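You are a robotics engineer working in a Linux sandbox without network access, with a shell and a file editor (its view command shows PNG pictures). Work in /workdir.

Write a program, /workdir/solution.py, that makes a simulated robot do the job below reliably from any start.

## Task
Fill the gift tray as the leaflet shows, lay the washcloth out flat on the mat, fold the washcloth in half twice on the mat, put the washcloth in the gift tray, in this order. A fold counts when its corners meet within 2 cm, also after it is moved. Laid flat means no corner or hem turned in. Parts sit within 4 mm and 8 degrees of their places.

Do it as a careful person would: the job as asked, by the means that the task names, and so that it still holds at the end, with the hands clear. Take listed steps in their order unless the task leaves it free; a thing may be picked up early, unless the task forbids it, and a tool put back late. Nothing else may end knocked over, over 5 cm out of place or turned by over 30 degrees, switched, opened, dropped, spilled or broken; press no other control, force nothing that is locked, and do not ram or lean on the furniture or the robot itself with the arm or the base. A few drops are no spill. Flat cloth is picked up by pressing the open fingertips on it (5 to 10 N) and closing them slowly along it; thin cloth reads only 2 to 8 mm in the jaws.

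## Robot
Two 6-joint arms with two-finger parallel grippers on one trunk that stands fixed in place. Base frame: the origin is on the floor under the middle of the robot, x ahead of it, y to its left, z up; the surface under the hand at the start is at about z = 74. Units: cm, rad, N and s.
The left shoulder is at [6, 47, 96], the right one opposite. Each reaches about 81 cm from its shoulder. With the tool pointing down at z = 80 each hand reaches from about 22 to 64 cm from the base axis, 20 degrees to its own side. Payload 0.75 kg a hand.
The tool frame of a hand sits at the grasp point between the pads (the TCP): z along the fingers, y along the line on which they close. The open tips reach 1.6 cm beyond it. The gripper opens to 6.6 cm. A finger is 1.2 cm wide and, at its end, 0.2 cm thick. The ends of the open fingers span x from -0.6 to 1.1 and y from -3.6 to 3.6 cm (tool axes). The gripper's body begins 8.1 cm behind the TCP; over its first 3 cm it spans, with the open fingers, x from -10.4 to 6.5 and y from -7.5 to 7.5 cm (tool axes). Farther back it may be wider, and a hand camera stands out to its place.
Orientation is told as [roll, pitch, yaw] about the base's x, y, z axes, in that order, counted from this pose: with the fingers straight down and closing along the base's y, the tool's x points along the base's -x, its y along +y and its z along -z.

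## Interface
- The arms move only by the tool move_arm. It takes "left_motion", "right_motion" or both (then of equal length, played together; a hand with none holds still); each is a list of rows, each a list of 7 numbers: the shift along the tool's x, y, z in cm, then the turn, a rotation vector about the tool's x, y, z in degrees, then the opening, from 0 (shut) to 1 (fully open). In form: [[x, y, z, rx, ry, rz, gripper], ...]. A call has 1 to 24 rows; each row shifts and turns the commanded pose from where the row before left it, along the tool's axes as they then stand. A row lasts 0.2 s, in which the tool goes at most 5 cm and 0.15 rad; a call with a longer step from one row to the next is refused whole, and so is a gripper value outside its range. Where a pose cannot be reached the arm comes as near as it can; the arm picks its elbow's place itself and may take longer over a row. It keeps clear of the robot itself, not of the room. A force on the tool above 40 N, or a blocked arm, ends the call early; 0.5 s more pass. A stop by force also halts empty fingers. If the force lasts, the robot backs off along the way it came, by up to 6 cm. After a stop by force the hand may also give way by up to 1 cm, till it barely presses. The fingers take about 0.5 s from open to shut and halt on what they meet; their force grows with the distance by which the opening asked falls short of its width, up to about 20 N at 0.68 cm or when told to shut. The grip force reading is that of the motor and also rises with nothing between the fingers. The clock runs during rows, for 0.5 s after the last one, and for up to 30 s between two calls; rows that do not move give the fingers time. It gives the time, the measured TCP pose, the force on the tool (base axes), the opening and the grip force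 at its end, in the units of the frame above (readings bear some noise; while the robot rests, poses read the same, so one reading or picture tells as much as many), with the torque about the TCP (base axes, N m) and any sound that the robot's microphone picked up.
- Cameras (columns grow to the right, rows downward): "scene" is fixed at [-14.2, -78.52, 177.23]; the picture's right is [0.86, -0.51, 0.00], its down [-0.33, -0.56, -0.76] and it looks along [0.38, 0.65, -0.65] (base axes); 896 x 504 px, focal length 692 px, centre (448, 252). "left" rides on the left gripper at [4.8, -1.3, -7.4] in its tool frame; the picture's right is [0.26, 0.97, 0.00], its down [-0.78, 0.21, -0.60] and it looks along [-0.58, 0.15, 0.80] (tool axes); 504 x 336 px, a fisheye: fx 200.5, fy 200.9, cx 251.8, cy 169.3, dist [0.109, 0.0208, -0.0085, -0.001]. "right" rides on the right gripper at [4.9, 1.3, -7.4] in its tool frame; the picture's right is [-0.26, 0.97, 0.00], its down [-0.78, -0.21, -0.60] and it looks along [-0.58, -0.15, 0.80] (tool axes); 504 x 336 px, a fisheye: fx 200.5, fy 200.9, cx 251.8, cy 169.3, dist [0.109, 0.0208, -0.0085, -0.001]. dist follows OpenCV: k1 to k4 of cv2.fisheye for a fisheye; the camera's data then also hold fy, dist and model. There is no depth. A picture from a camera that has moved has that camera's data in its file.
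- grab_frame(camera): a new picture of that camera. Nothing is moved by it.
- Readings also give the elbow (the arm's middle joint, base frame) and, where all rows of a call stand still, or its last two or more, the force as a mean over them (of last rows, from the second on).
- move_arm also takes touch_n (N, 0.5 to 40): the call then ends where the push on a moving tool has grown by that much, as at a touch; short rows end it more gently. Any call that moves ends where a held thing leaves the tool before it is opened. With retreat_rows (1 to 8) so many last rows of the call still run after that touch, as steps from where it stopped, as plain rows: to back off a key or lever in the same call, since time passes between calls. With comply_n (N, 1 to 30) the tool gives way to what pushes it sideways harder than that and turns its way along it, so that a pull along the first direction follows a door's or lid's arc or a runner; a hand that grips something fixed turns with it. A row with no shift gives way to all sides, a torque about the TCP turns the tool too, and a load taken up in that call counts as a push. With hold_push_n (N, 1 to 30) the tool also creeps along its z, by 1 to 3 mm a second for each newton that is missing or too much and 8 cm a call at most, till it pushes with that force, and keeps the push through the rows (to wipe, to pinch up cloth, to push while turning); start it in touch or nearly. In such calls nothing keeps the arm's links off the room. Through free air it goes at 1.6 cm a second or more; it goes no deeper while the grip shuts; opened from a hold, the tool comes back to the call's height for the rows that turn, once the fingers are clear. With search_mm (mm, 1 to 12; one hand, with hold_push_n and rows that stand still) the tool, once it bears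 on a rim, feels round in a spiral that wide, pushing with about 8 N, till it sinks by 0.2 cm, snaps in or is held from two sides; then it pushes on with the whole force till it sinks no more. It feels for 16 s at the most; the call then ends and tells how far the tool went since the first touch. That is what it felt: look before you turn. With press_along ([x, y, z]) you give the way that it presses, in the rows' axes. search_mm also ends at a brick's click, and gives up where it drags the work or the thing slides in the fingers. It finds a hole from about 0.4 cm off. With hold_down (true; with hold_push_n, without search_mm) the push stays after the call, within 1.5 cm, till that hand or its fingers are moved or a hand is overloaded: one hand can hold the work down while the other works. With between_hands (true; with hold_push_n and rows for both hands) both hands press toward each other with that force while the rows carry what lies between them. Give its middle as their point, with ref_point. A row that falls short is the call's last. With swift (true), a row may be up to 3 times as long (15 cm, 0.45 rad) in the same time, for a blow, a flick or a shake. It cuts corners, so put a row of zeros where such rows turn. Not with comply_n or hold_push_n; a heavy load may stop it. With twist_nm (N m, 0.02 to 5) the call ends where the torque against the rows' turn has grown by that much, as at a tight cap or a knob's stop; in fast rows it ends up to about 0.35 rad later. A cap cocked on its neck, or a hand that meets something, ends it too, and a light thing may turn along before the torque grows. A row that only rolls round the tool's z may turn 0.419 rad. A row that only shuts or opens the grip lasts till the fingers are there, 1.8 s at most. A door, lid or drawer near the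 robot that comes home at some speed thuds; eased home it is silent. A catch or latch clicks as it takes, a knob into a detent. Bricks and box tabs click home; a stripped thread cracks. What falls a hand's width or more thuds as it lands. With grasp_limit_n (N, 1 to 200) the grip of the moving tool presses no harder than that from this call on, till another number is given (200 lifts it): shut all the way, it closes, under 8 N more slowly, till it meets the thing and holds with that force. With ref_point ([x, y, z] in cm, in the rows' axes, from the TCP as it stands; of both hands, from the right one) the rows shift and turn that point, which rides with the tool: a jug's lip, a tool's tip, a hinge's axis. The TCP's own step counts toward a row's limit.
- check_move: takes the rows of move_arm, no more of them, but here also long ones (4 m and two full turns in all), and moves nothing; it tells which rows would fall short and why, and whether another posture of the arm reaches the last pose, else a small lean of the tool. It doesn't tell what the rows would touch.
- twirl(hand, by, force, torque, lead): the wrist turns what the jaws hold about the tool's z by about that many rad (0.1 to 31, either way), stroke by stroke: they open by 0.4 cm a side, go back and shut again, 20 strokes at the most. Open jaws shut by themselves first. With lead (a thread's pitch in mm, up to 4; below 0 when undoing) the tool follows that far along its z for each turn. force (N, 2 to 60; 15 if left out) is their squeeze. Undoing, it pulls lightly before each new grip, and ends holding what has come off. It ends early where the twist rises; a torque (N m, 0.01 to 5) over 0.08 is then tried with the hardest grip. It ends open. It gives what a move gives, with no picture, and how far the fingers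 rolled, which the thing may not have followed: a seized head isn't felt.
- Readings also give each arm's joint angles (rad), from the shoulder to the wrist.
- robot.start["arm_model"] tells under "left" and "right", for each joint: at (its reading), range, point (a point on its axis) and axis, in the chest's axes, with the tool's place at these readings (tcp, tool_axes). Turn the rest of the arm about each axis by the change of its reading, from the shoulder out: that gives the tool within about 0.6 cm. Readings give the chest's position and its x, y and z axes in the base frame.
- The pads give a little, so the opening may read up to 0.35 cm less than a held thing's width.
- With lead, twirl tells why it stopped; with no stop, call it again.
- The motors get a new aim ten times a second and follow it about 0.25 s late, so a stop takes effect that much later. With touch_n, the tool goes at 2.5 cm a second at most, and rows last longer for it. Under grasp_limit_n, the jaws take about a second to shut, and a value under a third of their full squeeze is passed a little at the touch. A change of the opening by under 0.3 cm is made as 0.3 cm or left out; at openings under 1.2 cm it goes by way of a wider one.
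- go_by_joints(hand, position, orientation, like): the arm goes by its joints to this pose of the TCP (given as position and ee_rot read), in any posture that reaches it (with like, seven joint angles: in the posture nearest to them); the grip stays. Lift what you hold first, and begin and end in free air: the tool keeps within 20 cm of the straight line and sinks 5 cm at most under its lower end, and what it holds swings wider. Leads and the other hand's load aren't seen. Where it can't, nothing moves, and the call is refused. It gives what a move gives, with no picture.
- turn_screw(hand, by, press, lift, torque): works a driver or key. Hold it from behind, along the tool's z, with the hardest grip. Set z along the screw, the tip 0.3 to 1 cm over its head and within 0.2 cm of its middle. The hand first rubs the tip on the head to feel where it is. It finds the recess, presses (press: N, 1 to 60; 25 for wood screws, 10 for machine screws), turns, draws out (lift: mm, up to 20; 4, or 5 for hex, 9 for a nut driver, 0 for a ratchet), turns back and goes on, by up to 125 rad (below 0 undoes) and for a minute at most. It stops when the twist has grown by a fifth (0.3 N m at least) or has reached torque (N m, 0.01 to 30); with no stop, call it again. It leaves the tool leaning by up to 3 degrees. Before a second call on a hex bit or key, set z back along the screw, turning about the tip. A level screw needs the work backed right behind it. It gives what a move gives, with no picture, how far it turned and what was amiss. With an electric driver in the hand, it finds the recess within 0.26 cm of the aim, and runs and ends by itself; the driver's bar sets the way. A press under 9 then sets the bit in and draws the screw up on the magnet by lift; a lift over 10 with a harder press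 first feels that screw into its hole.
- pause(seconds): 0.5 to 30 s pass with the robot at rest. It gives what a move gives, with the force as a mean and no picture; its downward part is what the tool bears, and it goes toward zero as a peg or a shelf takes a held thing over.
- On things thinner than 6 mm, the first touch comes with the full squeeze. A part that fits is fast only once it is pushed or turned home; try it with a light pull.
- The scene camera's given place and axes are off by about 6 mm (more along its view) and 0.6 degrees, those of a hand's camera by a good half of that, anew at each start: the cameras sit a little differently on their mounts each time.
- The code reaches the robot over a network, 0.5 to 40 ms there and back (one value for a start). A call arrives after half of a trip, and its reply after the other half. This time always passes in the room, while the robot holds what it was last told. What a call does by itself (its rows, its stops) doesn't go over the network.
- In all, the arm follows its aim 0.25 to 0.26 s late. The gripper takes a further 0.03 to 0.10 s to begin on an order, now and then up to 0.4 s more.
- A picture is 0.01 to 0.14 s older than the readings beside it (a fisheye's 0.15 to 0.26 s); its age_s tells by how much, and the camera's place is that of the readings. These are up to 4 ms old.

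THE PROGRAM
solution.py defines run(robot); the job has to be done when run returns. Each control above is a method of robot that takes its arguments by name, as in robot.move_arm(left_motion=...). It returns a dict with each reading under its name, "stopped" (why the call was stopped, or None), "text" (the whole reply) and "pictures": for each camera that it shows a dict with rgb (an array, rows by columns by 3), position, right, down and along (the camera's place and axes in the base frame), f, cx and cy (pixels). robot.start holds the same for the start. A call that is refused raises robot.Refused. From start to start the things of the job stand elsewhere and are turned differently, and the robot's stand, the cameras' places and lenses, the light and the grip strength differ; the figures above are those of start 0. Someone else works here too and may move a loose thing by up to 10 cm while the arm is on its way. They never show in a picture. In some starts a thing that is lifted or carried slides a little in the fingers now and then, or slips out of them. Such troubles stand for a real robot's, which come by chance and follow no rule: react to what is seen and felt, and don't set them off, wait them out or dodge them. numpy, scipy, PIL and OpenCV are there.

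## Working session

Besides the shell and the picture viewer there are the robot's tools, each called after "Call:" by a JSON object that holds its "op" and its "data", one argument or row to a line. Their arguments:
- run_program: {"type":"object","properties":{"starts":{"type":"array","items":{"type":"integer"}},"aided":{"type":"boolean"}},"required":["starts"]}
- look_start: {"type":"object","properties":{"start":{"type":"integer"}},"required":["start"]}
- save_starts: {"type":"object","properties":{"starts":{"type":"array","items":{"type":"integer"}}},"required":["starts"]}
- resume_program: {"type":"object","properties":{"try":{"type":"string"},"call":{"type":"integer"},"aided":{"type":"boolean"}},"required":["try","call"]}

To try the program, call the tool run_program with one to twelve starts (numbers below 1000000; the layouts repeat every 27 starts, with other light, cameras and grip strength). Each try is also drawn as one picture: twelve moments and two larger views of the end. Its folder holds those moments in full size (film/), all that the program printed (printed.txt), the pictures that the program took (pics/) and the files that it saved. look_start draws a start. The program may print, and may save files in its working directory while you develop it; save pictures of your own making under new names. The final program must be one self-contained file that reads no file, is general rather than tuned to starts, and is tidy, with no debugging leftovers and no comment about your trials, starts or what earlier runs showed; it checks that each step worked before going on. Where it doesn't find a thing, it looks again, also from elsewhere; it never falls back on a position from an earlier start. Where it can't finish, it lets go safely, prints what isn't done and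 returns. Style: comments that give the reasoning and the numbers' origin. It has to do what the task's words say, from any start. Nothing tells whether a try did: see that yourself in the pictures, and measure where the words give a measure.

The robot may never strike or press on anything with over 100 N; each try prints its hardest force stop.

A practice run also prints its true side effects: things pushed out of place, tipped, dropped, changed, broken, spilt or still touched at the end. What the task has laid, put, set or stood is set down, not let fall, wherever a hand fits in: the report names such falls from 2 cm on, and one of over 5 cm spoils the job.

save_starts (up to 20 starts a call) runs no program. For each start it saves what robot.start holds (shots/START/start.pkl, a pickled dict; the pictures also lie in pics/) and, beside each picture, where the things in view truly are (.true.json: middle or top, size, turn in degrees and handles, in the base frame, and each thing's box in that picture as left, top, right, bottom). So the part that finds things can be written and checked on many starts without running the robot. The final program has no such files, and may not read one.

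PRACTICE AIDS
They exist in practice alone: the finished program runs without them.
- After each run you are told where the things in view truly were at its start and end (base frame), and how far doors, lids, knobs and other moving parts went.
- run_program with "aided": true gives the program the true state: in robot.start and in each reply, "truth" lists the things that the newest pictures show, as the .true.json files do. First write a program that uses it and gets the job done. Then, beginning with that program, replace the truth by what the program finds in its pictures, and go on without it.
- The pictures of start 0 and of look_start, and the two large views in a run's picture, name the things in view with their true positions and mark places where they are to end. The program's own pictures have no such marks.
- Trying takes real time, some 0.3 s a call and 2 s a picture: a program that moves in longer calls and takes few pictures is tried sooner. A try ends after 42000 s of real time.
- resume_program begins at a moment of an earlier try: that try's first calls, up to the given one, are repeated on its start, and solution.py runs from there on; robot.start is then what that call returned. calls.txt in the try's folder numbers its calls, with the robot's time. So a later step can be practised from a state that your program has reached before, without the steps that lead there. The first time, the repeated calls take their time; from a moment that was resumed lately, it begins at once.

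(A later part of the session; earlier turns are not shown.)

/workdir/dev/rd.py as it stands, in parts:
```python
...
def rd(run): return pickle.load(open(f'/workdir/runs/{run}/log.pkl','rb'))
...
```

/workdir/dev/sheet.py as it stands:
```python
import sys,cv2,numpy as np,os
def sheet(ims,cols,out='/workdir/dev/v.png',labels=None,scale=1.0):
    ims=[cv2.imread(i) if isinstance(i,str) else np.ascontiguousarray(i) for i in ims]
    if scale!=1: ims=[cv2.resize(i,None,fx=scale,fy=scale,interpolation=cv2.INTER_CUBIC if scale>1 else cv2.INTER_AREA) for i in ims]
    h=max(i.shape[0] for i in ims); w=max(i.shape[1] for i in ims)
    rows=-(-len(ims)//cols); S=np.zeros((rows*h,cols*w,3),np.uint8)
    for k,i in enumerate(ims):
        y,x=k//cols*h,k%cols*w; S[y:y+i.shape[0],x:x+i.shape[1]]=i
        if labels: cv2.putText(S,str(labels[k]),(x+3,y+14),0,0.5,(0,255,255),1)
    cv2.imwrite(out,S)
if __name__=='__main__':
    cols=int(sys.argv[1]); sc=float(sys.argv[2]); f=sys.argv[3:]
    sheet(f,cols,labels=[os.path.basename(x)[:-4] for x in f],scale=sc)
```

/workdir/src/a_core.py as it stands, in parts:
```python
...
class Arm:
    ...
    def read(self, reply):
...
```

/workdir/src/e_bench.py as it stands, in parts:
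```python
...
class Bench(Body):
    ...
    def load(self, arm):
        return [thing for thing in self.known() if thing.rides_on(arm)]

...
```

Call:
{"op": "run_program", "data": {
  "starts": [298,310,316,308,314,307,301,304,299],
  "aided": true
}}

```text
start 298: the program ran to its end; ended at 64 s after 56 calls; force stops 0; side effects: none; picture: runs/025_start298/film.png
truly, at the start (base frame, cm): gift tray middle [40.0, -38.2, 75.2], turned -88.0 degrees; wooden insert middle [28.0, 31.2, 75.5], turned -89.0 degrees; lavender candle middle [32.7, -43.0, 77.0], turned -88.0 degrees; bath salts bottle middle [40.4, -33.7, 78.1], turned -88.0 degrees; lip balm middle [40.7, -42.7, 77.7], turned -88.0 degrees; honey soap middle [32.4, -34.5, 76.9], turned -80.0 degrees; gift card middle [38.0, 21.9, 78.3], turned -63.0 degrees; washcloth middle [50.0, 19.1, 76.3], its own corners [[49.2, 20.4, 74.3], [41.5, 13.3, 74.4], [58.6, 16.4, 74.6], [59.7, 24.1, 74.3]], 28% lying open; mat top [44.4, -6.0, 74.2], turned -90.0 degrees; gift tray top [36.7, -38.4, 74.5], turned -88.0 degrees; card rest middle [38.0, 21.9, 75.3], turned -63.0 degrees
truly, at the end (base frame, cm): gift tray middle [42.4, -43.9, 75.2], turned -88.0 degrees; wooden insert middle [28.0, 31.2, 75.5], turned -89.0 degrees; lavender candle middle [35.1, -48.7, 77.0], turned -88.0 degrees; bath salts bottle middle [42.8, -39.4, 78.1], turned -88.0 degrees; lip balm middle [43.1, -48.4, 77.7], turned -88.0 degrees; honey soap middle [34.8, -40.2, 76.9], turned -80.0 degrees; gift card middle [38.0, 21.9, 78.3], turned -63.0 degrees; washcloth middle [50.0, 19.1, 76.3], its own corners [[49.2, 20.4, 74.3], [41.5, 13.3, 74.4], [58.6, 16.4, 74.6], [59.7, 24.1, 74.3]],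 28% lying open; mat top [44.4, -6.0, 74.2], turned -90.0 degrees; gift tray top [39.1, -44.0, 74.5], turned -88.0 degrees; card rest middle [38.0, 21.9, 75.3], turned -63.0 degrees; leaflet middle [79.8, -5.9, 87.3], turned -77.0 degrees
EXC TypeError("'NoneType' object is not subscriptable")
sim 64.4 real 219 cpu 14

start 310: the program ran to its end; ended at 799 s after 489 calls; force stops 0; side effects: none; picture: runs/025_start310/film.png
truly, at the start (base frame, cm): gift tray middle [52.0, -37.7, 75.2], turned -20.0 degrees; wooden insert middle [29.9, 41.4, 75.5], turned -86.0 degrees; lavender candle middle [53.7, -46.2, 77.0], turned -20.0 degrees; bath salts bottle middle [48.0, -35.7, 78.1], turned -20.0 degrees; lip balm middle [56.4, -38.7, 77.7], turned -20.0 degrees; honey soap middle [45.7, -43.4, 76.9], turned -12.0 degrees; gift card middle [46.0, 45.6, 78.3], turned -118.0 degrees; washcloth middle [50.8, 29.9, 76.1], its own corners [[48.9, 31.4, 74.3], [45.4, 20.2, 75.5], [60.4, 26.0, 74.3], [57.8, 38.4, 74.3]], 31% lying open; mat top [44.4, 4.0, 74.2], turned -90.0 degrees
truly, at the end (base frame, cm): gift tray middle [47.4, -37.7, 75.2], turned -20.0 degrees; wooden insert middle [29.9, 41.4, 75.5], turned -86.0 degrees; lavender candle middle [49.0, -46.2, 77.0], turned -20.0 degrees; bath salts bottle middle [43.3, -35.7, 78.1], turned -20.0 degrees; lip balm middle [51.7, -38.7, 77.7], turned -20.0 degrees; gift card middle [46.0, 45.6, 78.3], turned -118.0 degrees; washcloth middle [37.3, -1.4, 75.7], its own corners [[29.0, -7.0, 76.1], [29.2, -5.8, 77.0], [28.0, -5.0, 74.6], [29.7, -6.7, 75.0]], 25% lying open; mat top [44.4, 4.0, 74.2], turned -90.0 degrees; card rest middle [46.0, 45.6, 75.3], turned -118.0 degrees
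sim 798.5 real 6278 cpu 37

start 316: the program ran to its end; ended at 216 s after 155 calls; force stops 0; side effects: gift cloth is still touched; picture: runs/025_start316/film.png
truly, at the start (base frame, cm): gift tray middle [37.4, -45.6, 75.3], turned -169.0 degrees; wooden insert middle [24.8, 13.3, 75.5], turned -88.0 degrees; lavender candle middle [31.6, -39.1, 77.2], turned -169.0 degrees; bath salts bottle middle [42.0, -45.3, 78.2], turned -169.0 degrees; lip balm middle [33.1, -47.0, 77.8], turned -169.0 degrees; honey soap middle [39.9, -37.5, 77.1], turned -161.0 degrees; gift card middle [39.2, 16.3, 78.3], turned -101.0 degrees; washcloth middle [44.8, 11.4, 76.3], its own corners [[42.4, 13.2, 74.3], [37.4, 2.7, 75.3], [46.2, 3.3, 78.0], [53.8, 16.9, 74.3]], 31% lying open; mat top [39.4, -21.0, 74.2], turned -90.0 degrees; gift tray top [36.8, -42.4, 74.7], turned -169.0 degrees; card rest middle [39.2, 16.3, 75.3], turned -101.0 degrees; leaflet middle [68.7, -35.4, 87.3], turned -94.0 degrees
truly, at the end (base frame, cm): gift tray middle [41.9, -57.2, 75.2], turned -169.0 degrees; wooden insert middle [24.8, 13.3, 75.5], turned -88.0 degrees; lavender candle middle [36.0, -50.7, 77.0], turned -169.0 degrees; bath salts bottle middle [46.4, -56.9, 78.1], turned -169.0 degrees; lip balm middle [37.6, -58.6, 77.7], turned -169.0 degrees; honey soap middle [44.4, -49.1, 76.9], turned -161.0 degrees; gift card middle [39.2, 16.3, 78.3], turned -101.0 degrees; washcloth middle [34.0, -15.6, 79.2], its own corners [[39.1, -10.8, 77.6], [28.3, -26.6, 75.9], [27.9, -28.7, 74.5], [40.3, -11.3, 75.3]], 20% lying open; mat top [39.4, -21.0, 74.2], turned -90.0 degrees; gift tray top [41.2, -54.0, 74.5], turned -169.0 degrees; card rest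 middle [39.2, 16.3, 75.3], turned -101.0 degrees; leaflet middle [68.7, -35.4, 87.3], turned -94.0 degrees
EXC ValueError('min() iterable argument is empty')
sim 216.2 real 1554 cpu 21

start 308: the program ran to its end; ended at 255 s after 167 calls; force stops 0; side effects: gift cloth is still touched; picture: runs/025_start308/film.png
truly, at the start (base frame, cm): gift tray middle [34.9, -35.0, 75.4], turned 18.0 degrees; wooden insert middle [22.9, 22.8, 75.5], turned -92.0 degrees; lavender candle middle [41.4, -40.8, 77.1], turned 18.0 degrees; bath salts bottle middle [30.4, -35.9, 78.2], turned 18.0 degrees; lip balm middle [39.0, -33.2, 77.9], turned 18.0 degrees; honey soap middle [33.4, -43.4, 77.0], turned 26.0 degrees; gift card middle [35.7, 22.1, 78.3], turned -104.0 degrees; washcloth middle [47.4, 22.3, 76.1], its own corners [[46.1, 23.3, 74.2], [41.8, 12.7, 75.0], [56.7, 21.6, 74.3], [55.1, 30.5, 74.4]], 29% lying open; mat top [39.4, -11.0, 74.2], turned -90.0 degrees; gift tray top [35.9, -38.1, 74.6], turned 18.0 degrees; card rest middle [35.7, 22.1, 75.3], turned -104.0 degrees; leaflet middle [73.4, -24.6, 87.3], turned -102.0 degrees
truly, at the end (base frame, cm): gift tray middle [46.4, -52.1, 75.2], turned 18.0 degrees; wooden insert middle [22.9, 22.8, 75.5], turned -92.0 degrees; lavender candle middle [53.0, -57.8, 77.0], turned 18.0 degrees; bath salts bottle middle [42.0, -53.0, 78.1], turned 18.0 degrees; lip balm middle [50.5, -50.2, 77.7], turned 18.0 degrees; honey soap middle [44.9, -60.5, 76.9], turned 26.0 degrees; gift card middle [35.7, 22.1, 78.3], turned -104.0 degrees; washcloth middle [27.0, 8.2, 76.2], its own corners [[37.7, -0.2, 74.5], [33.8, 1.3, 74.5], [30.4, 4.5, 74.5], [21.1, 3.1, 74.6]], 25%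 lying open; mat top [39.4, -11.0, 74.2], turned -90.0 degrees; gift tray top [47.4, -55.2, 74.5], turned 18.0 degrees; card rest middle [35.7, 22.1, 75.3], turned -104.0 degrees
EXC TypeError("'NoneType' object is not subscriptable")
sim 254.5 real 1609 cpu 20

start 314: the program ran to its end; ended at 703 s after 407 calls; force stops 0; side effects: none; picture: runs/025_start314/film.png
truly, at the start (base frame, cm): gift tray middle [45.4, -29.7, 75.3], turned -50.0 degrees; wooden insert middle [24.7, 34.8, 75.5], turned -98.0 degrees; lavender candle middle [42.5, -37.9, 77.1], turned -50.0 degrees; bath salts bottle middle [42.9, -25.9, 78.3], turned -50.0 degrees; lip balm middle [48.7, -32.8, 77.8], turned -50.0 degrees; honey soap middle [37.1, -31.4, 77.0], turned -42.0 degrees; gift card middle [34.3, 34.8, 78.3], turned -81.0 degrees; washcloth middle [53.7, 27.7, 76.2], its own corners [[52.2, 29.7, 74.3], [46.4, 18.6, 74.6], [57.3, 17.9, 78.8], [63.0, 34.5, 74.3]], 33% lying open; mat top [39.4, -1.0, 74.2], turned -90.0 degrees; gift tray top [42.9, -31.8, 74.6], turned -50.0 degrees; card rest middle [34.3, 34.8, 75.3], turned -81.0 degrees
truly, at the end (base frame, cm): gift tray middle [45.3, -43.5, 75.2], turned -50.0 degrees; wooden insert middle [24.7, 34.8, 75.5], turned -98.0 degrees; lavender candle middle [42.5, -51.7, 77.0], turned -50.0 degrees; bath salts bottle middle [42.8, -39.7, 78.1], turned -50.0 degrees; lip balm middle [48.6, -46.6, 77.7], turned -50.0 degrees; honey soap middle [37.0, -45.2, 76.9], turned -42.0 degrees; gift card middle [34.3, 34.8, 78.3], turned -81.0 degrees; washcloth middle [27.2, -11.1, 75.8], its own corners [[22.5, -22.7, 74.3], [26.6, 4.7, 74.8], [33.4, 1.2, 74.6], [24.1, -25.2, 74.4]],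 32% lying open; mat top [39.4, -1.0, 74.2], turned -90.0 degrees; gift tray top [42.8, -45.6, 74.5], turned -50.0 degrees; card rest middle [34.3, 34.8, 75.3], turned -81.0 degrees
sim 703.3 real 5428 cpu 36

start 307: the program ran to its end; ended at 649 s after 369 calls; force stops 0; side effects: none; picture: runs/025_start307/film.png
truly, at the start (base frame, cm): gift tray middle [44.6, -36.6, 75.3], turned -21.0 degrees; wooden insert middle [25.6, 29.6, 75.5], turned -87.0 degrees; lavender candle middle [46.1, -45.2, 77.1], turned -21.0 degrees; bath salts bottle middle [40.5, -34.5, 78.2], turned -21.0 degrees; lip balm middle [49.0, -37.7, 77.8], turned -21.0 degrees; honey soap middle [38.2, -42.2, 77.0], turned -13.0 degrees; gift card middle [36.0, 33.9, 78.3], turned -78.0 degrees; washcloth middle [48.6, 19.3, 76.2], its own corners [[46.5, 21.1, 74.3], [41.6, 10.4, 74.7], [56.9, 16.6, 74.5], [57.7, 24.5, 74.3]], 30% lying open; mat top [39.4, -6.0, 74.2], turned -90.0 degrees; gift tray top [43.4, -39.6, 74.6], turned -21.0 degrees; card rest middle [36.0, 33.9, 75.3], turned -78.0 degrees; leaflet middle [75.7, -12.5, 87.3], turned -100.0 degrees
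truly, at the end (base frame, cm): gift tray middle [44.3, -47.3, 75.2], turned -20.0 degrees; wooden insert middle [29.7, 37.9, 75.5], turned -88.0 degrees; lavender candle middle [45.9, -55.9, 77.0], turned -20.0 degrees; bath salts bottle middle [40.3, -45.3, 78.1], turned -20.0 degrees; lip balm middle [48.7, -48.4, 77.7], turned -20.0 degrees; honey soap middle [38.0, -53.0, 76.9], turned -12.0 degrees; gift card middle [36.0, 33.9, 78.3], turned -78.0 degrees; washcloth middle [38.1, 1.6, 75.2], its own corners [[30.0, 17.6, 77.2], [34.1, 2.6, 74.5], [43.9, -14.4, 74.5], [43.6, -5.8, 77.7]], 47% lying open; mat top [39.4, -6.0, 74.2], turned -90.0 degrees; gift tray top [43.2, -50.4, 74.5], turned -20.0 degrees; card rest middle [36.0, 33.9, 75.3], turned -78.0 degrees
sim 649.1 real 5177 cpu 32

start 301: the program ran to its end; ended at 218 s after 181 calls; force stops 0; side effects: none; picture: runs/025_start301/film.png
truly, at the start (base frame, cm): gift tray middle [55.7, -30.6, 75.2], turned -150.0 degrees; wooden insert middle [32.7, 44.0, 75.5], turned -84.0 degrees; lavender candle middle [48.0, -26.4, 77.0], turned -150.0 degrees; bath salts bottle middle [59.8, -28.8, 78.1], turned -150.0 degrees; lip balm middle [52.0, -33.3, 77.7], turned -150.0 degrees; honey soap middle [55.4, -22.1, 76.9], turned -142.0 degrees; gift card middle [44.1, 38.4, 78.3], turned -57.0 degrees; washcloth middle [56.5, 37.8, 76.0], its own corners [[54.3, 39.6, 74.3], [48.2, 29.5, 76.9], [63.8, 32.6, 74.3], [67.7, 41.5, 74.3]], 30% lying open; mat top [49.4, 9.0, 74.2], turned -90.0 degrees; gift tray top [54.0, -27.8, 74.5], turned -150.0 degrees; card rest middle [44.1, 38.4, 75.3], turned -57.0 degrees
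truly, at the end (base frame, cm): gift tray middle [46.4, -30.2, 75.2], turned -151.0 degrees; wooden insert middle [46.1, -29.5, 78.3], turned -146.0 degrees; lavender candle middle [38.7, -25.9, 77.0], turned -150.0 degrees; bath salts bottle middle [51.4, -29.9, 78.1], turned -152.0 degrees; lip balm middle [45.0, -37.1, 75.3], turned -151.0 degrees; honey soap middle [46.1, -21.7, 76.9], turned -141.0 degrees; gift card middle [44.1, 38.4, 78.3], turned -57.0 degrees; washcloth middle [56.5, 37.8, 76.0], its own corners [[54.3, 39.6, 74.3], [48.2, 29.5, 76.9], [63.8, 32.6, 74.3], [67.7, 41.5, 74.3]], 30% lying open; mat top [49.4, 9.0, 74.2], turned -90.0 degrees; gift tray top [44.8, -27.3, 74.5], turned -151.0 degrees; card rest middle [44.1, 38.4, 75.3], turned -57.0 degrees; leaflet middle [84.9, -5.9, 87.3], turned -87.0 degrees
EXC Trouble('the insert was not found')
sim 218.0 real 698 cpu 32

start 304: the program ran to its end; ended at 444 s after 316 calls; force stops 0; side effects: none; picture: runs/025_start304/film.png
truly, at the start (base frame, cm): gift tray middle [44.1, -43.5, 75.4], turned -1.0 degrees; wooden insert middle [23.9, 8.3, 75.5], turned -84.0 degrees; lavender candle middle [48.4, -51.1, 77.1], turned -1.0 degrees; bath salts bottle middle [39.6, -42.9, 78.3], turned -1.0 degrees; lip balm middle [48.6, -43.1, 77.9], turned -1.0 degrees; honey soap middle [39.9, -50.9, 77.0], turned 7.0 degrees; gift card middle [35.6, 15.7, 78.3], turned -111.0 degrees; washcloth middle [48.3, 18.1, 76.1], its own corners [[45.8, 19.4, 74.3], [45.1, 6.4, 75.4], [58.4, 16.5, 74.3], [54.4, 26.9, 74.3]], 32% lying open; mat top [39.4, -21.0, 74.2], turned -90.0 degrees; gift tray top [44.0, -46.8, 74.6], turned -1.0 degrees; card rest middle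 [35.6, 15.7, 75.3], turned -111.0 degrees; leaflet middle [71.9, -18.4, 87.3], turned -92.0 degrees
truly, at the end (base frame, cm): gift tray middle [43.5, -59.1, 75.2], turned 1.0 degrees; wooden insert middle [43.3, -49.0, 76.0], turned 1.0 degrees; lavender candle middle [48.2, -66.6, 77.0], turned 1.0 degrees; bath salts bottle middle [39.1, -58.8, 78.1], turned 1.0 degrees; lip balm middle [48.1, -58.6, 77.7], turned 1.0 degrees; honey soap middle [39.3, -65.8, 75.6], turned 23.0 degrees; gift card middle [42.2, -47.4, 79.4], turned 1.0 degrees; washcloth middle [48.3, 18.1, 76.1], its own corners [[45.8, 19.4, 74.3], [45.1, 6.4, 75.4], [58.4, 16.5, 74.3], [54.4, 26.9, 74.3]], 32% lying open; mat top [39.4, -21.0, 74.2], turned -90.0 degrees; gift tray top [43.6, -62.4, 74.5], turned 1.0 degrees
EXC Trouble('the soap could not be handled')
sim 443.5 real 1487 cpu 78

start 299: the program ran to its end; ended at 621 s after 474 calls; force stops 0; side effects: none; picture: runs/025_start299/film.png
truly, at the start (base frame, cm): gift tray middle [42.8, -43.3, 75.2], turned 2.0 degrees; wooden insert middle [23.2, 37.4, 75.5], turned 91.0 degrees; lavender candle middle [47.6, -50.6, 77.0], turned 2.0 degrees; bath salts bottle middle [38.3, -43.0, 78.1], turned 2.0 degrees; lip balm middle [47.3, -42.6, 77.7], turned 2.0 degrees; honey soap middle [39.1, -50.9, 76.9], turned 10.0 degrees; gift card middle [38.7, 42.2, 78.3], turned -93.0 degrees; washcloth middle [47.0, 37.1, 76.2], its own corners [[45.1, 38.7, 74.3], [40.2, 27.1, 76.4], [55.8, 33.6, 74.3], [55.8, 42.5, 74.3]], 30% lying open; mat top [39.4, -1.0, 74.2], turned -90.0 degrees; gift tray top [42.9, -46.6, 74.5], turned 2.0 degrees
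truly, at the end (base frame, cm): gift tray middle [41.9, -43.1, 75.2], turned 7.0 degrees; wooden insert middle [40.7, -32.9, 76.0], turned 8.0 degrees; lavender candle middle [33.7, -33.9, 78.4], turned -6.0 degrees; bath salts bottle middle [45.2, -32.3, 79.5], turned 0.0 degrees; lip balm middle [49.0, -31.8, 79.1], turned 14.0 degrees; honey soap middle [39.7, -34.1, 78.3], turned 6.0 degrees; gift card middle [40.4, -31.3, 80.4], turned 9.0 degrees; washcloth middle [47.0, 37.0, 76.1], its own corners [[44.7, 38.6, 74.3], [39.8, 27.1, 75.9], [55.9, 33.6, 74.3], [55.8, 42.6, 74.3]], 32% lying open; mat top [39.4, -1.0, 74.2], turned -90.0 degrees; gift tray top [42.4, -46.3, 74.5], turned 7.0 degrees; card rest middle [39.1, 41.9, 75.3], turned -93.0 degrees; leaflet middle [72.7, -15.5, 87.3], turned -84.0 degrees
sim 620.8 real 2149 cpu 59
```

```bash
cd /workdir; cat > dev/t_e14.py <<'EOF'
exec(open('/workdir/dev/rd.py').read())
for f in sorted(sum([glob.glob(f'/workdir/runs/{r}*/log.pkl') for r in sys.argv[1:]],[])):
    log=pickle.load(open(f,'rb')); print('==',f); line=''
    for n,k,r in log:
        if n=='note' and k['tag']=='state' and k['name']=='lay':
            o=k['o']; C=np.array(k['C'])[k['order']]
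            if k['phase']=='hang':
                if line: print(line)
                line=f"{k['n']:3d} {k['var']:9s} hang A{C[3,2]-C[0,2]:5.1f} B{C[2,2]-C[1,2]:5.1f} w {k['w'][0]:.2f},{k['w'][1]:.2f}"
            else: line+=f" | {k['phase'][:4]} a({o[0]:5.2f},{o[1]:5.2f}) b({o[2]:5.2f},{o[3]:5.2f})"
        elif n=='note' and k['tag']=='state' and k['name'] in('FLAT','fold1','released','cdone','judged'):
            if line: print(line); line=''
            C=np.array(k['C']); print('   ',k['n'],f"t{k['time']:.0f}",k['name'],np.sort(cdist(C[:,:2],C[:,:2])[np.triu_indices(4,1)]).round(2),k.get('odds',''))
        elif n=='note' and k['tag']=='say' and k['text'][:4] in('LOST','CHOS','STOP','SHOR','cann','shor','Trac','UNFO'):
            if line: print(line); line=''
            print('   ',k['n'],f"t{k['time']:.0f}",k['text'][-400:])
    if line: print(line)
EOF
python3 dev/t_e14.py 025_start298 025_start31 025_start307 025_start308
```

```text
== /workdir/runs/025_start298/log.pkl
    56 t64 hes(arm, tip, layers)
                            ~~~~~~~~~~~~^^^^^^^^^^^^^^^^^^
  File "solution.py", line 2262, in pinches
    M = self.pinch_pose(arm, self.ground(tip.point - inset * tip.outward, layers), yaw)
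  File "solution.py", line 2240, in pinch_pose
    return M if abs(arm.solve(M)[5]) < 2.75 else None
                    ~~~~~~~~~~~~^^^
TypeError: 'NoneType' object is not subscriptable

== /workdir/runs/025_start307/log.pkl
    115 t141 FLAT [28.52 28.9  29.32 29.71 40.88 41.45] 
124 b65-30d4  hang A -0.6 B  2.5 w 0.46,0.44
    125 t162 SHORT ["left hand out of reach, approached as far as the arm can: row 4 (row 4: the arm would meet the robot's body; short by 0.7 cm and 0.0 rad)"]
    125 t162 short b65-30d4
127 b65-0d4   hang A -0.3 B  2.8 w 0.46,0.44
    128 t169 SHORT ["left hand out of reach, approached as far as the arm can: row 4 (row 4: the arm would meet the robot's body; short by 1.1 cm and 0.0 rad)"]
    128 t169 short b65-0d4
129 a-25b45   hang A  0.1 B  2.6 w 0.44,0.44 | end a( 1.00, 0.80) b( 1.01,-1.90) | unti a( 1.10, 0.80) b( 0.91,-1.70)
132 both45    hang A -0.5 B  2.7 w 0.44,0.46 | end a( 1.30, 1.10) b( 1.11,-2.00) | unti a( 1.30, 1.10) b( 1.01,-1.80)
135 b0-45     hang A -0.3 B  3.0 w 0.46,0.46 | end a( 1.30, 0.80) b( 1.21,-2.40) | unti a( 1.30, 0.80) b( 1.21,-2.30)
138 based3    hang A -0.2 B  3.1 w 0.46,0.46 | end a( 0.99, 2.80) b( 1.20,-1.20)
140 base      hang A -0.3 B  2.9 w 0.46,0.46 | end a( 1.30, 0.90) b( 1.41,-2.89)
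142 b30       hang A -0.4 B  2.9 w 0.46,0.46 | end a( 1.10, 0.90) b( 1.11,-2.20) | unti a( 1.10, 0.90) b( 1.21,-2.40)
145 b45       hang A -0.1 B  3.0 w 0.46,0.46 | end a( 1.10, 0.90) b( 1.11,-2.20) | unti a( 1.20, 0.90) b( 1.11,-2.50)
148 b45-0     hang A -0.3 B  3.0 w 0.46,0.46 | end a( 1.10, 0.80) b( 1.01,-2.70)
150 b45-30    hang A -0.3 B  2.9 w 0.46,0.46 | end a( 1.10, 0.90) b( 1.01,-2.20) | unti a( 1.10, 0.90) b( 1.11,-2.50)
153 b65-30    hang A -0.1 B  3.1 w 0.46,0.46
    154 t254 SHORT ["left hand out of reach, approached as far as the arm can: row 4 (row 4: the arm would meet the robot's body; short by 0.7 cm and 0.0 rad)"]
    154 t254 short b65-30
155 b60       hang A -0.1 B  3.1 w 0.46,0.46
    156 t260 SHORT ["left hand out of reach, approached as far as the arm can: row 5 (row 5: the arm would meet the robot's body; short by 1.5 cm and 0.0 rad)"]
    156 t260 short b60
157 b45d4     hang A -0.2 B  3.0 w 0.46,0.46 | end a( 0.90, 0.60) b( 0.91,-2.20) | unti a( 1.00, 0.60) b( 1.01,-2.20)
    159 t271 CHOSEN ('a-25b45', True) [np.float64(1.9235384061671426)]
160 a-25b45   hang A  0.2 B  2.9 w 0.46,0.46 | end a( 0.80, 0.50) b( 0.71,-2.30) | unti a( 0.80, 0.50) b( 0.91,-2.40) | rele a( 0.90, 0.50) b( 0.91,-2.30)
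    164 t284 fold1 [ 1.03  2.47 28.21 29.12 29.14 30.02] 
    191 t325 judged [ 1.03  2.47 28.21 29.12 29.14 30.02] 0.295
    207 t348 released [0.5  0.64 1.08 1.91 2.06 2.51] 
    232 t387 judged [0.5  0.64 1.08 1.91 2.06 2.51] 0.44
    248 t414 cdone [0.5  0.92 0.94 1.14 1.44 1.91] 
    272 t448 judged [0.5  0.92 0.94 1.14 1.44 1.91] 0.535
    272 t448 UNFOLD
    321 t518 FLAT [28.91 29.3  29.7  29.72 41.45 41.72] 
331 a-25b45   hang A  1.3 B  3.2 w 0.25,0.35 | end a( 2.80, 0.31) b( 0.42,-5.10) | unti a( 2.90, 0.41) b( 2.52,-4.09)
337 both45    hang A  0.5 B  2.9 w 0.25,0.37 | end a( 3.19, 1.71) b( 0.72,-4.80) | unti a( 3.09, 1.41) b( 3.01,-3.59)
343 b45d4     hang A  1.1 B  3.1 w 0.23,0.32 | end a( 2.70, 0.61) b( 1.61,-2.39) | unti a( 2.80, 0.41) b( 1.81,-2.59)
    346 t611 CHOSEN ('b45-30', False) [np.float64(2.4166091947189137)]
    346 t611 cannot b45-30
 | rele a( 2.90, 0.41) b( 2.11,-2.79)
    348 t614 fold1 [ 2.93  3.5  16.82 19.31 20.   22.36] 
    352 t620 LOST the washcloth is not folded in half
    352 t620 UNFOLD
== /workdir/runs/025_start308/log.pkl
    62 t80 LOST the cloth's tip is out of reach
    143 t200 FLAT [28.8  28.83 29.3  29.72 41.1  41.39] 
152 base      hang A -0.2 B  1.0 w 0.36,0.44 | end a( 0.80, 1.20) b( 2.50, 0.79)
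    153 t222 cannot b30
    155 t233 STOP stopped in row 22 (right hand): the held thing left the tool; the commanded pose is now the measured one
    155 t233 short b45
    155 t233 LOST dropped
    167 t254 hes(arm, tip, layers)
                            ~~~~~~~~~~~~^^^^^^^^^^^^^^^^^^
  File "solution.py", line 2262, in pinches
    M = self.pinch_pose(arm, self.ground(tip.point - inset * tip.outward, layers), yaw)
  File "solution.py", line 2240, in pinch_pose
    return M if abs(arm.solve(M)[5]) < 2.75 else None
                    ~~~~~~~~~~~~^^^
TypeError: 'NoneType' object is not subscriptable

== /workdir/runs/025_start310/log.pkl
    173 t239 FLAT [29.11 29.11 29.21 29.51 41.25 41.45] 
    181 t255 cannot b45-30
    181 t255 cannot b65-30
183 b60       hang A  0.7 B  2.7 w 0.42,0.42
    184 t268 SHORT ["right hand out of reach, approached as far as the arm can: row 5 (row 5: the arm would meet the robot's body; short by 1.3 cm and 0.0 rad)"]
    184 t268 short b60
188 b45d4     hang A  0.5 B  2.4 w 0.35,0.24
    189 t292 STOP stopped in row 13 (left hand): the arm was blocked; the commanded pose is now the measured one
    189 t292 short b45d4
    189 t292 cannot b65-30d4
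193 b65-0d4   hang A  0.2 B  3.5 w 0.35,0.11
    194 t315 SHORT ["right hand out of reach, approached as far as the arm can: row 4 (row 4: the arm would meet the robot's body; short by 1.9 cm and 0.0 rad)"]
    194 t315 short b65-0d4
    194 t315 LOST dropped
    336 t507 FLAT [29.06 29.22 29.63 29.75 41.56 41.64] 
345 b45-30    hang A  0.1 B -0.3 w 0.37,0.42 | end a( 0.59, 1.11) b( 0.50, 0.41) | unti a( 0.69, 1.11) b( 0.50, 0.21)
348 b65-30    hang A -0.1 B  1.2 w 0.35,0.40
    349 t532 SHORT ["right hand out of reach, approached as far as the arm can: row 4 (row 4: the arm would meet the robot's body; short by 0.8 cm and 0.0 rad)"]
    349 t532 short b65-30
350 b60       hang A -0.1 B  1.4 w 0.35,0.37
    351 t538 SHORT ["right hand out of reach, approached as far as the arm can: row 5 (row 5: the arm would meet the robot's body; short by 1.7 cm and 0.0 rad)"]
    351 t538 short b60
352 b45d4     hang A -0.1 B  1.7 w 0.35,0.37 | end a( 0.59, 1.01) b( 0.71,-1.09) | unti a( 0.69, 1.01) b( 0.62,-1.49)
355 b65-30d4  hang A  0.1 B  1.4 w 0.37,0.37
    356 t554 SHORT ["right hand out of reach, approached as far as the arm can: row 3 (row 3: the arm would meet the robot's body; short by 0.4 cm and 0.0 rad)"]
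    356 t554 short b65-30d4
357 b65-0d4   hang A  0.0 B  1.4 w 0.37,0.37
    358 t560 SHORT ["right hand out of reach, approached as far as the arm can: row 3 (row 3: the arm would meet the robot's body; short by 0.4 cm and 0.0 rad)"]
    358 t560 short b65-0d4
359 a-25b45   hang A  0.8 B  1.5 w 0.35,0.37 | end a( 0.59, 0.51) b( 0.42,-1.30) | unti a( 0.49, 0.51) b( 0.31,-1.10)
362 both45    hang A -0.4 B  1.7 w 0.35,0.37 | end a( 1.09, 1.21) b( 1.02,-1.49) | unti a( 0.98, 1.31) b( 1.02,-1.29)
365 b0-45     hang A  0.3 B  2.3 w 0.33,0.37 | end a( 1.29, 0.92) b( 1.13,-2.09) | unti a( 1.29, 1.02) b( 1.22,-1.99)
368 based3    hang A  0.4 B  2.3 w 0.35,0.35 | end a( 0.89, 0.71) b( 0.92,-1.99)
370 base      hang A  0.4 B  2.2 w 0.35,0.37 | end a( 0.99, 0.51) b( 0.83,-2.09)
372 b30       hang A  0.4 B  2.0 w 0.35,0.37 | end a( 0.79, 0.51) b( 0.72,-1.59) | unti a( 0.89, 0.51) b( 0.72,-1.69)
375 b45       hang A  0.4 B  1.8 w 0.35,0.37 | end a( 0.69, 0.51) b( 0.62,-1.59) | unti a( 0.69, 0.51) b( 0.62,-1.59)
378 b45-0     hang A  0.5 B  1.8 w 0.35,0.37 | end a( 0.59, 0.51) b( 0.52,-1.59)
    379 t628 CHOSEN ('b45-30', True) [np.float64(1.425147071329136)]
380 b45-30    hang A  0.4 B  1.8 w 0.35,0.37 | end a( 0.59, 0.51) b( 0.62,-1.49) | unti a( 0.69, 0.61) b( 0.52,-1.69) | rele a( 0.69, 0.51) b( 0.72,-1.49)
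    384 t640 fold1 [ 0.86  1.66 28.51 29.2  29.28 29.94] 
    411 t681 judged [ 0.86  1.66 28.51 29.2  29.28 29.94] 0.485
    427 t704 released [0.78 0.98 1.08 1.1  1.22 1.71] 
    451 t740 judged [0.78 0.98 1.08 1.1  1.22 1.71] 0.64
    460 t750 STOP stopped in row 1 (right hand): the held thing left the tool; the commanded pose is now the measured one
    465 t763 cdone [0.76 1.03 1.22 1.44 2.24 2.4 ] 
    489 t798 judged [0.76 1.03 1.22 1.44 2.24 2.4 ] 0.395
    489 t798 UNFOLD
== /workdir/runs/025_start314/log.pkl
    92 t118 LOST the left hand missed the cloth
    117 t156 STOP stopped in row 1 (left hand): the held thing left the tool; the commanded pose is now the measured one
    117 t156 LOST a hand was stopped on its way
    169 t237 FLAT [28.15 28.6  29.12 29.82 40.18 41.59] 
178 b45-30    hang A -0.9 B  3.0 w 0.45,0.38 | end a( 1.19, 1.21) b( 1.02,-1.99) | unti a( 1.19, 1.21) b( 1.12,-2.39)
181 b65-30    hang A -0.2 B  2.5 w 0.38,0.38
    182 t267 SHORT ["left hand out of reach, approached as far as the arm can: row 4 (row 4: the arm would meet the robot's body; short by 0.6 cm and 0.0 rad)"]
    182 t267 short b65-30
183 b60       hang A -0.2 B  2.8 w 0.38,0.38
    184 t274 SHORT ["left hand out of reach, approached as far as the arm can: row 5 (row 5: the arm would meet the robot's body; short by 1.9 cm and 0.0 rad)"]
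    184 t274 short b60
185 b45d4     hang A -0.1 B  2.9 w 0.38,0.38 | end a( 0.99, 0.81) b( 1.27, 2.61) | unti a( 1.19, 0.81) b( 1.38, 1.71)
188 b65-30d4  hang A  0.0 B  2.6 w 0.38,0.38
    189 t289 SHORT ["left hand out of reach, approached as far as the arm can: row 3 (row 3: the arm would meet the robot's body; short by 0.5 cm and 0.0 rad)"]
    189 t289 short b65-30d4
190 b65-0d4   hang A  0.0 B  2.6 w 0.38,0.38
    191 t296 SHORT ["left hand out of reach, approached as far as the arm can: row 3 (row 3: the arm would meet the robot's body; short by 0.7 cm and 0.0 rad)"]
    191 t296 short b65-0d4
192 a-25b45   hang A  0.4 B  2.6 w 0.38,0.38 | end a( 0.99, 0.91) b( 0.82,-1.89) | unti a( 0.99, 0.91) b( 0.82,-2.09)
195 both45    hang A -0.3 B  2.6 w 0.38,0.38 | end a( 1.19, 1.01) b( 0.92,-2.19) | unti a( 1.29, 1.11) b( 0.92,-2.09)
198 b0-45     hang A  0.2 B  2.8 w 0.38,0.38 | end a( 1.29, 0.81) b( 1.02,-2.39) | unti a( 1.19, 0.91) b( 1.02,-2.39)
201 based3    hang A  0.2 B  2.9 w 0.38,0.38 | end a( 1.09, 0.91) b( 1.13,-2.59)
203 base      hang A  0.3 B  2.9 w 0.38,0.38 | end a( 0.99, 0.81) b( 0.92,-2.29)
205 b30       hang A  0.3 B  2.7 w 0.38,0.38 | end a( 0.69, 0.61) b( 0.82,-1.69) | unti a( 0.69, 0.61) b( 0.72,-2.19)
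208 b45       hang A  0.4 B  2.5 w 0.38,0.38 | end a( 0.60, 0.31) b( 0.72,-1.99) | unti a( 0.70, 0.31) b( 0.72,-2.19)
211 b45-0     hang A  0.4 B  2.4 w 0.38,0.38 | end a( 0.60, 0.31) b( 0.72,-2.29)
    212 t364 CHOSEN ('b30', False) [np.float64(1.8788294228055975)]
213 b30       hang A  0.4 B  2.6 w 0.38,0.38 | end a( 0.60, 0.41) b( 0.82,-1.79) | rele a( 0.60, 0.41) b( 0.82,-1.79)
    216 t374 fold1 [ 0.72  1.97 28.7  29.31 29.54 30.12] 
    243 t413 judged [ 0.72  1.97 28.7  29.31 29.54 30.12] 0.375
    259 t438 released [1.03 1.06 1.1  1.32 1.5  1.93] 
    283 t474 judged [1.03 1.06 1.1  1.32 1.5  1.93] 0.53
    299 t501 cdone [0.63 0.81 0.9  1.25 1.4  1.72] 
    323 t536 judged [0.63 0.81 0.9  1.25 1.4  1.72] 0.68
    323 t536 UNFOLD
    374 t613 FLAT [28.48 29.12 29.34 29.6  41.04 41.35] 
    382 t625 cannot b30
384 a-25b45   hang A  1.2 B  2.9 w 0.35,0.38 | end a( 2.70, 0.43) b( 0.14,-4.00) | unti a( 2.70, 0.43) b( 1.44,-4.09)
390 b45       hang A  1.1 B  2.9 w 0.26,0.35 | end a( 2.79, 0.93) b( 0.04,-4.10) | unti a( 2.89, 0.63) b( 0.54,-3.89)
    393 t677 CHOSEN ('b45d4', True) [np.float64(2.202271554554524)]
    396 t689 STOP stopped in row 5 (left hand): the held thing left the tool; the commanded pose is now the measured one
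    396 t689 short b45d4
 | rele a( 2.48, 1.63) b( 3.43, 6.83)
    398 t692 fold1 [ 2.97  7.65 26.27 27.71 27.99 30.  ] 
    407 t703 LOST the washcloth is not folded in half
    407 t703 UNFOLD
== /workdir/runs/025_start316/log.pkl
    141 t181 FLAT [28.8  29.1  29.31 29.8  41.08 41.65] 
    149 t198 cannot b65-30d4
151 b65-0d4   hang A  1.5 B  3.1 w 0.36,0.38
    152 t212 SHORT ["left hand out of reach, approached as far as the arm can: row 12 (row 12: the arm would meet the robot's body; short by 0.2 cm and 0.07 rad)"]
    152 t212 short b65-0d4
    152 t212 cannot a-25b45
    152 t212 cannot both45
    152 t212 cannot b0-45
    153 t213 SHORT ["left hand out of reach, approached as far as the arm can: row 2 (row 2: the arm would meet the robot's body; short by 0.3 cm and 0.14 rad)"]
    153 t213 short based3
    154 t215 SHORT ["left hand out of reach, approached as far as the arm can: row 2 (row 2: the arm would meet the robot's body; short by 0.3 cm and 0.14 rad)"]
    154 t215 short base
    154 t215 cannot b30
    154 t215 cannot b45
    154 t215 cannot b45-0
    154 t215 cannot b45-30
    154 t215 cannot b65-30
    155 t216 SHORT ["left hand out of reach, approached as far as the arm can: row 2 (row 2: the arm would meet the robot's body; short by 0.4 cm and 0.14 rad)"]
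    155 t216 short b60
    155 t216 cannot b45d4
    155 t216 cloth_main(p, lay)
    ~~~~~~~~~~^^^^^^^^
  File "solution.py", line 3047, in cloth_main
    fold_once(p, corners, turn); report('fold1'); p.check_strip(0)
    ~~~~~~~~~^^^^^^^^^^^^^^^^^^
  File "solution.py", line 3037, in fold_once
    key = min(p.scores, key=rank); p.released.append(key); say('CHOSEN', key, p.scores[key]); lay(key[0], False, key[1])
ValueError: min() iterable argument is empty
```

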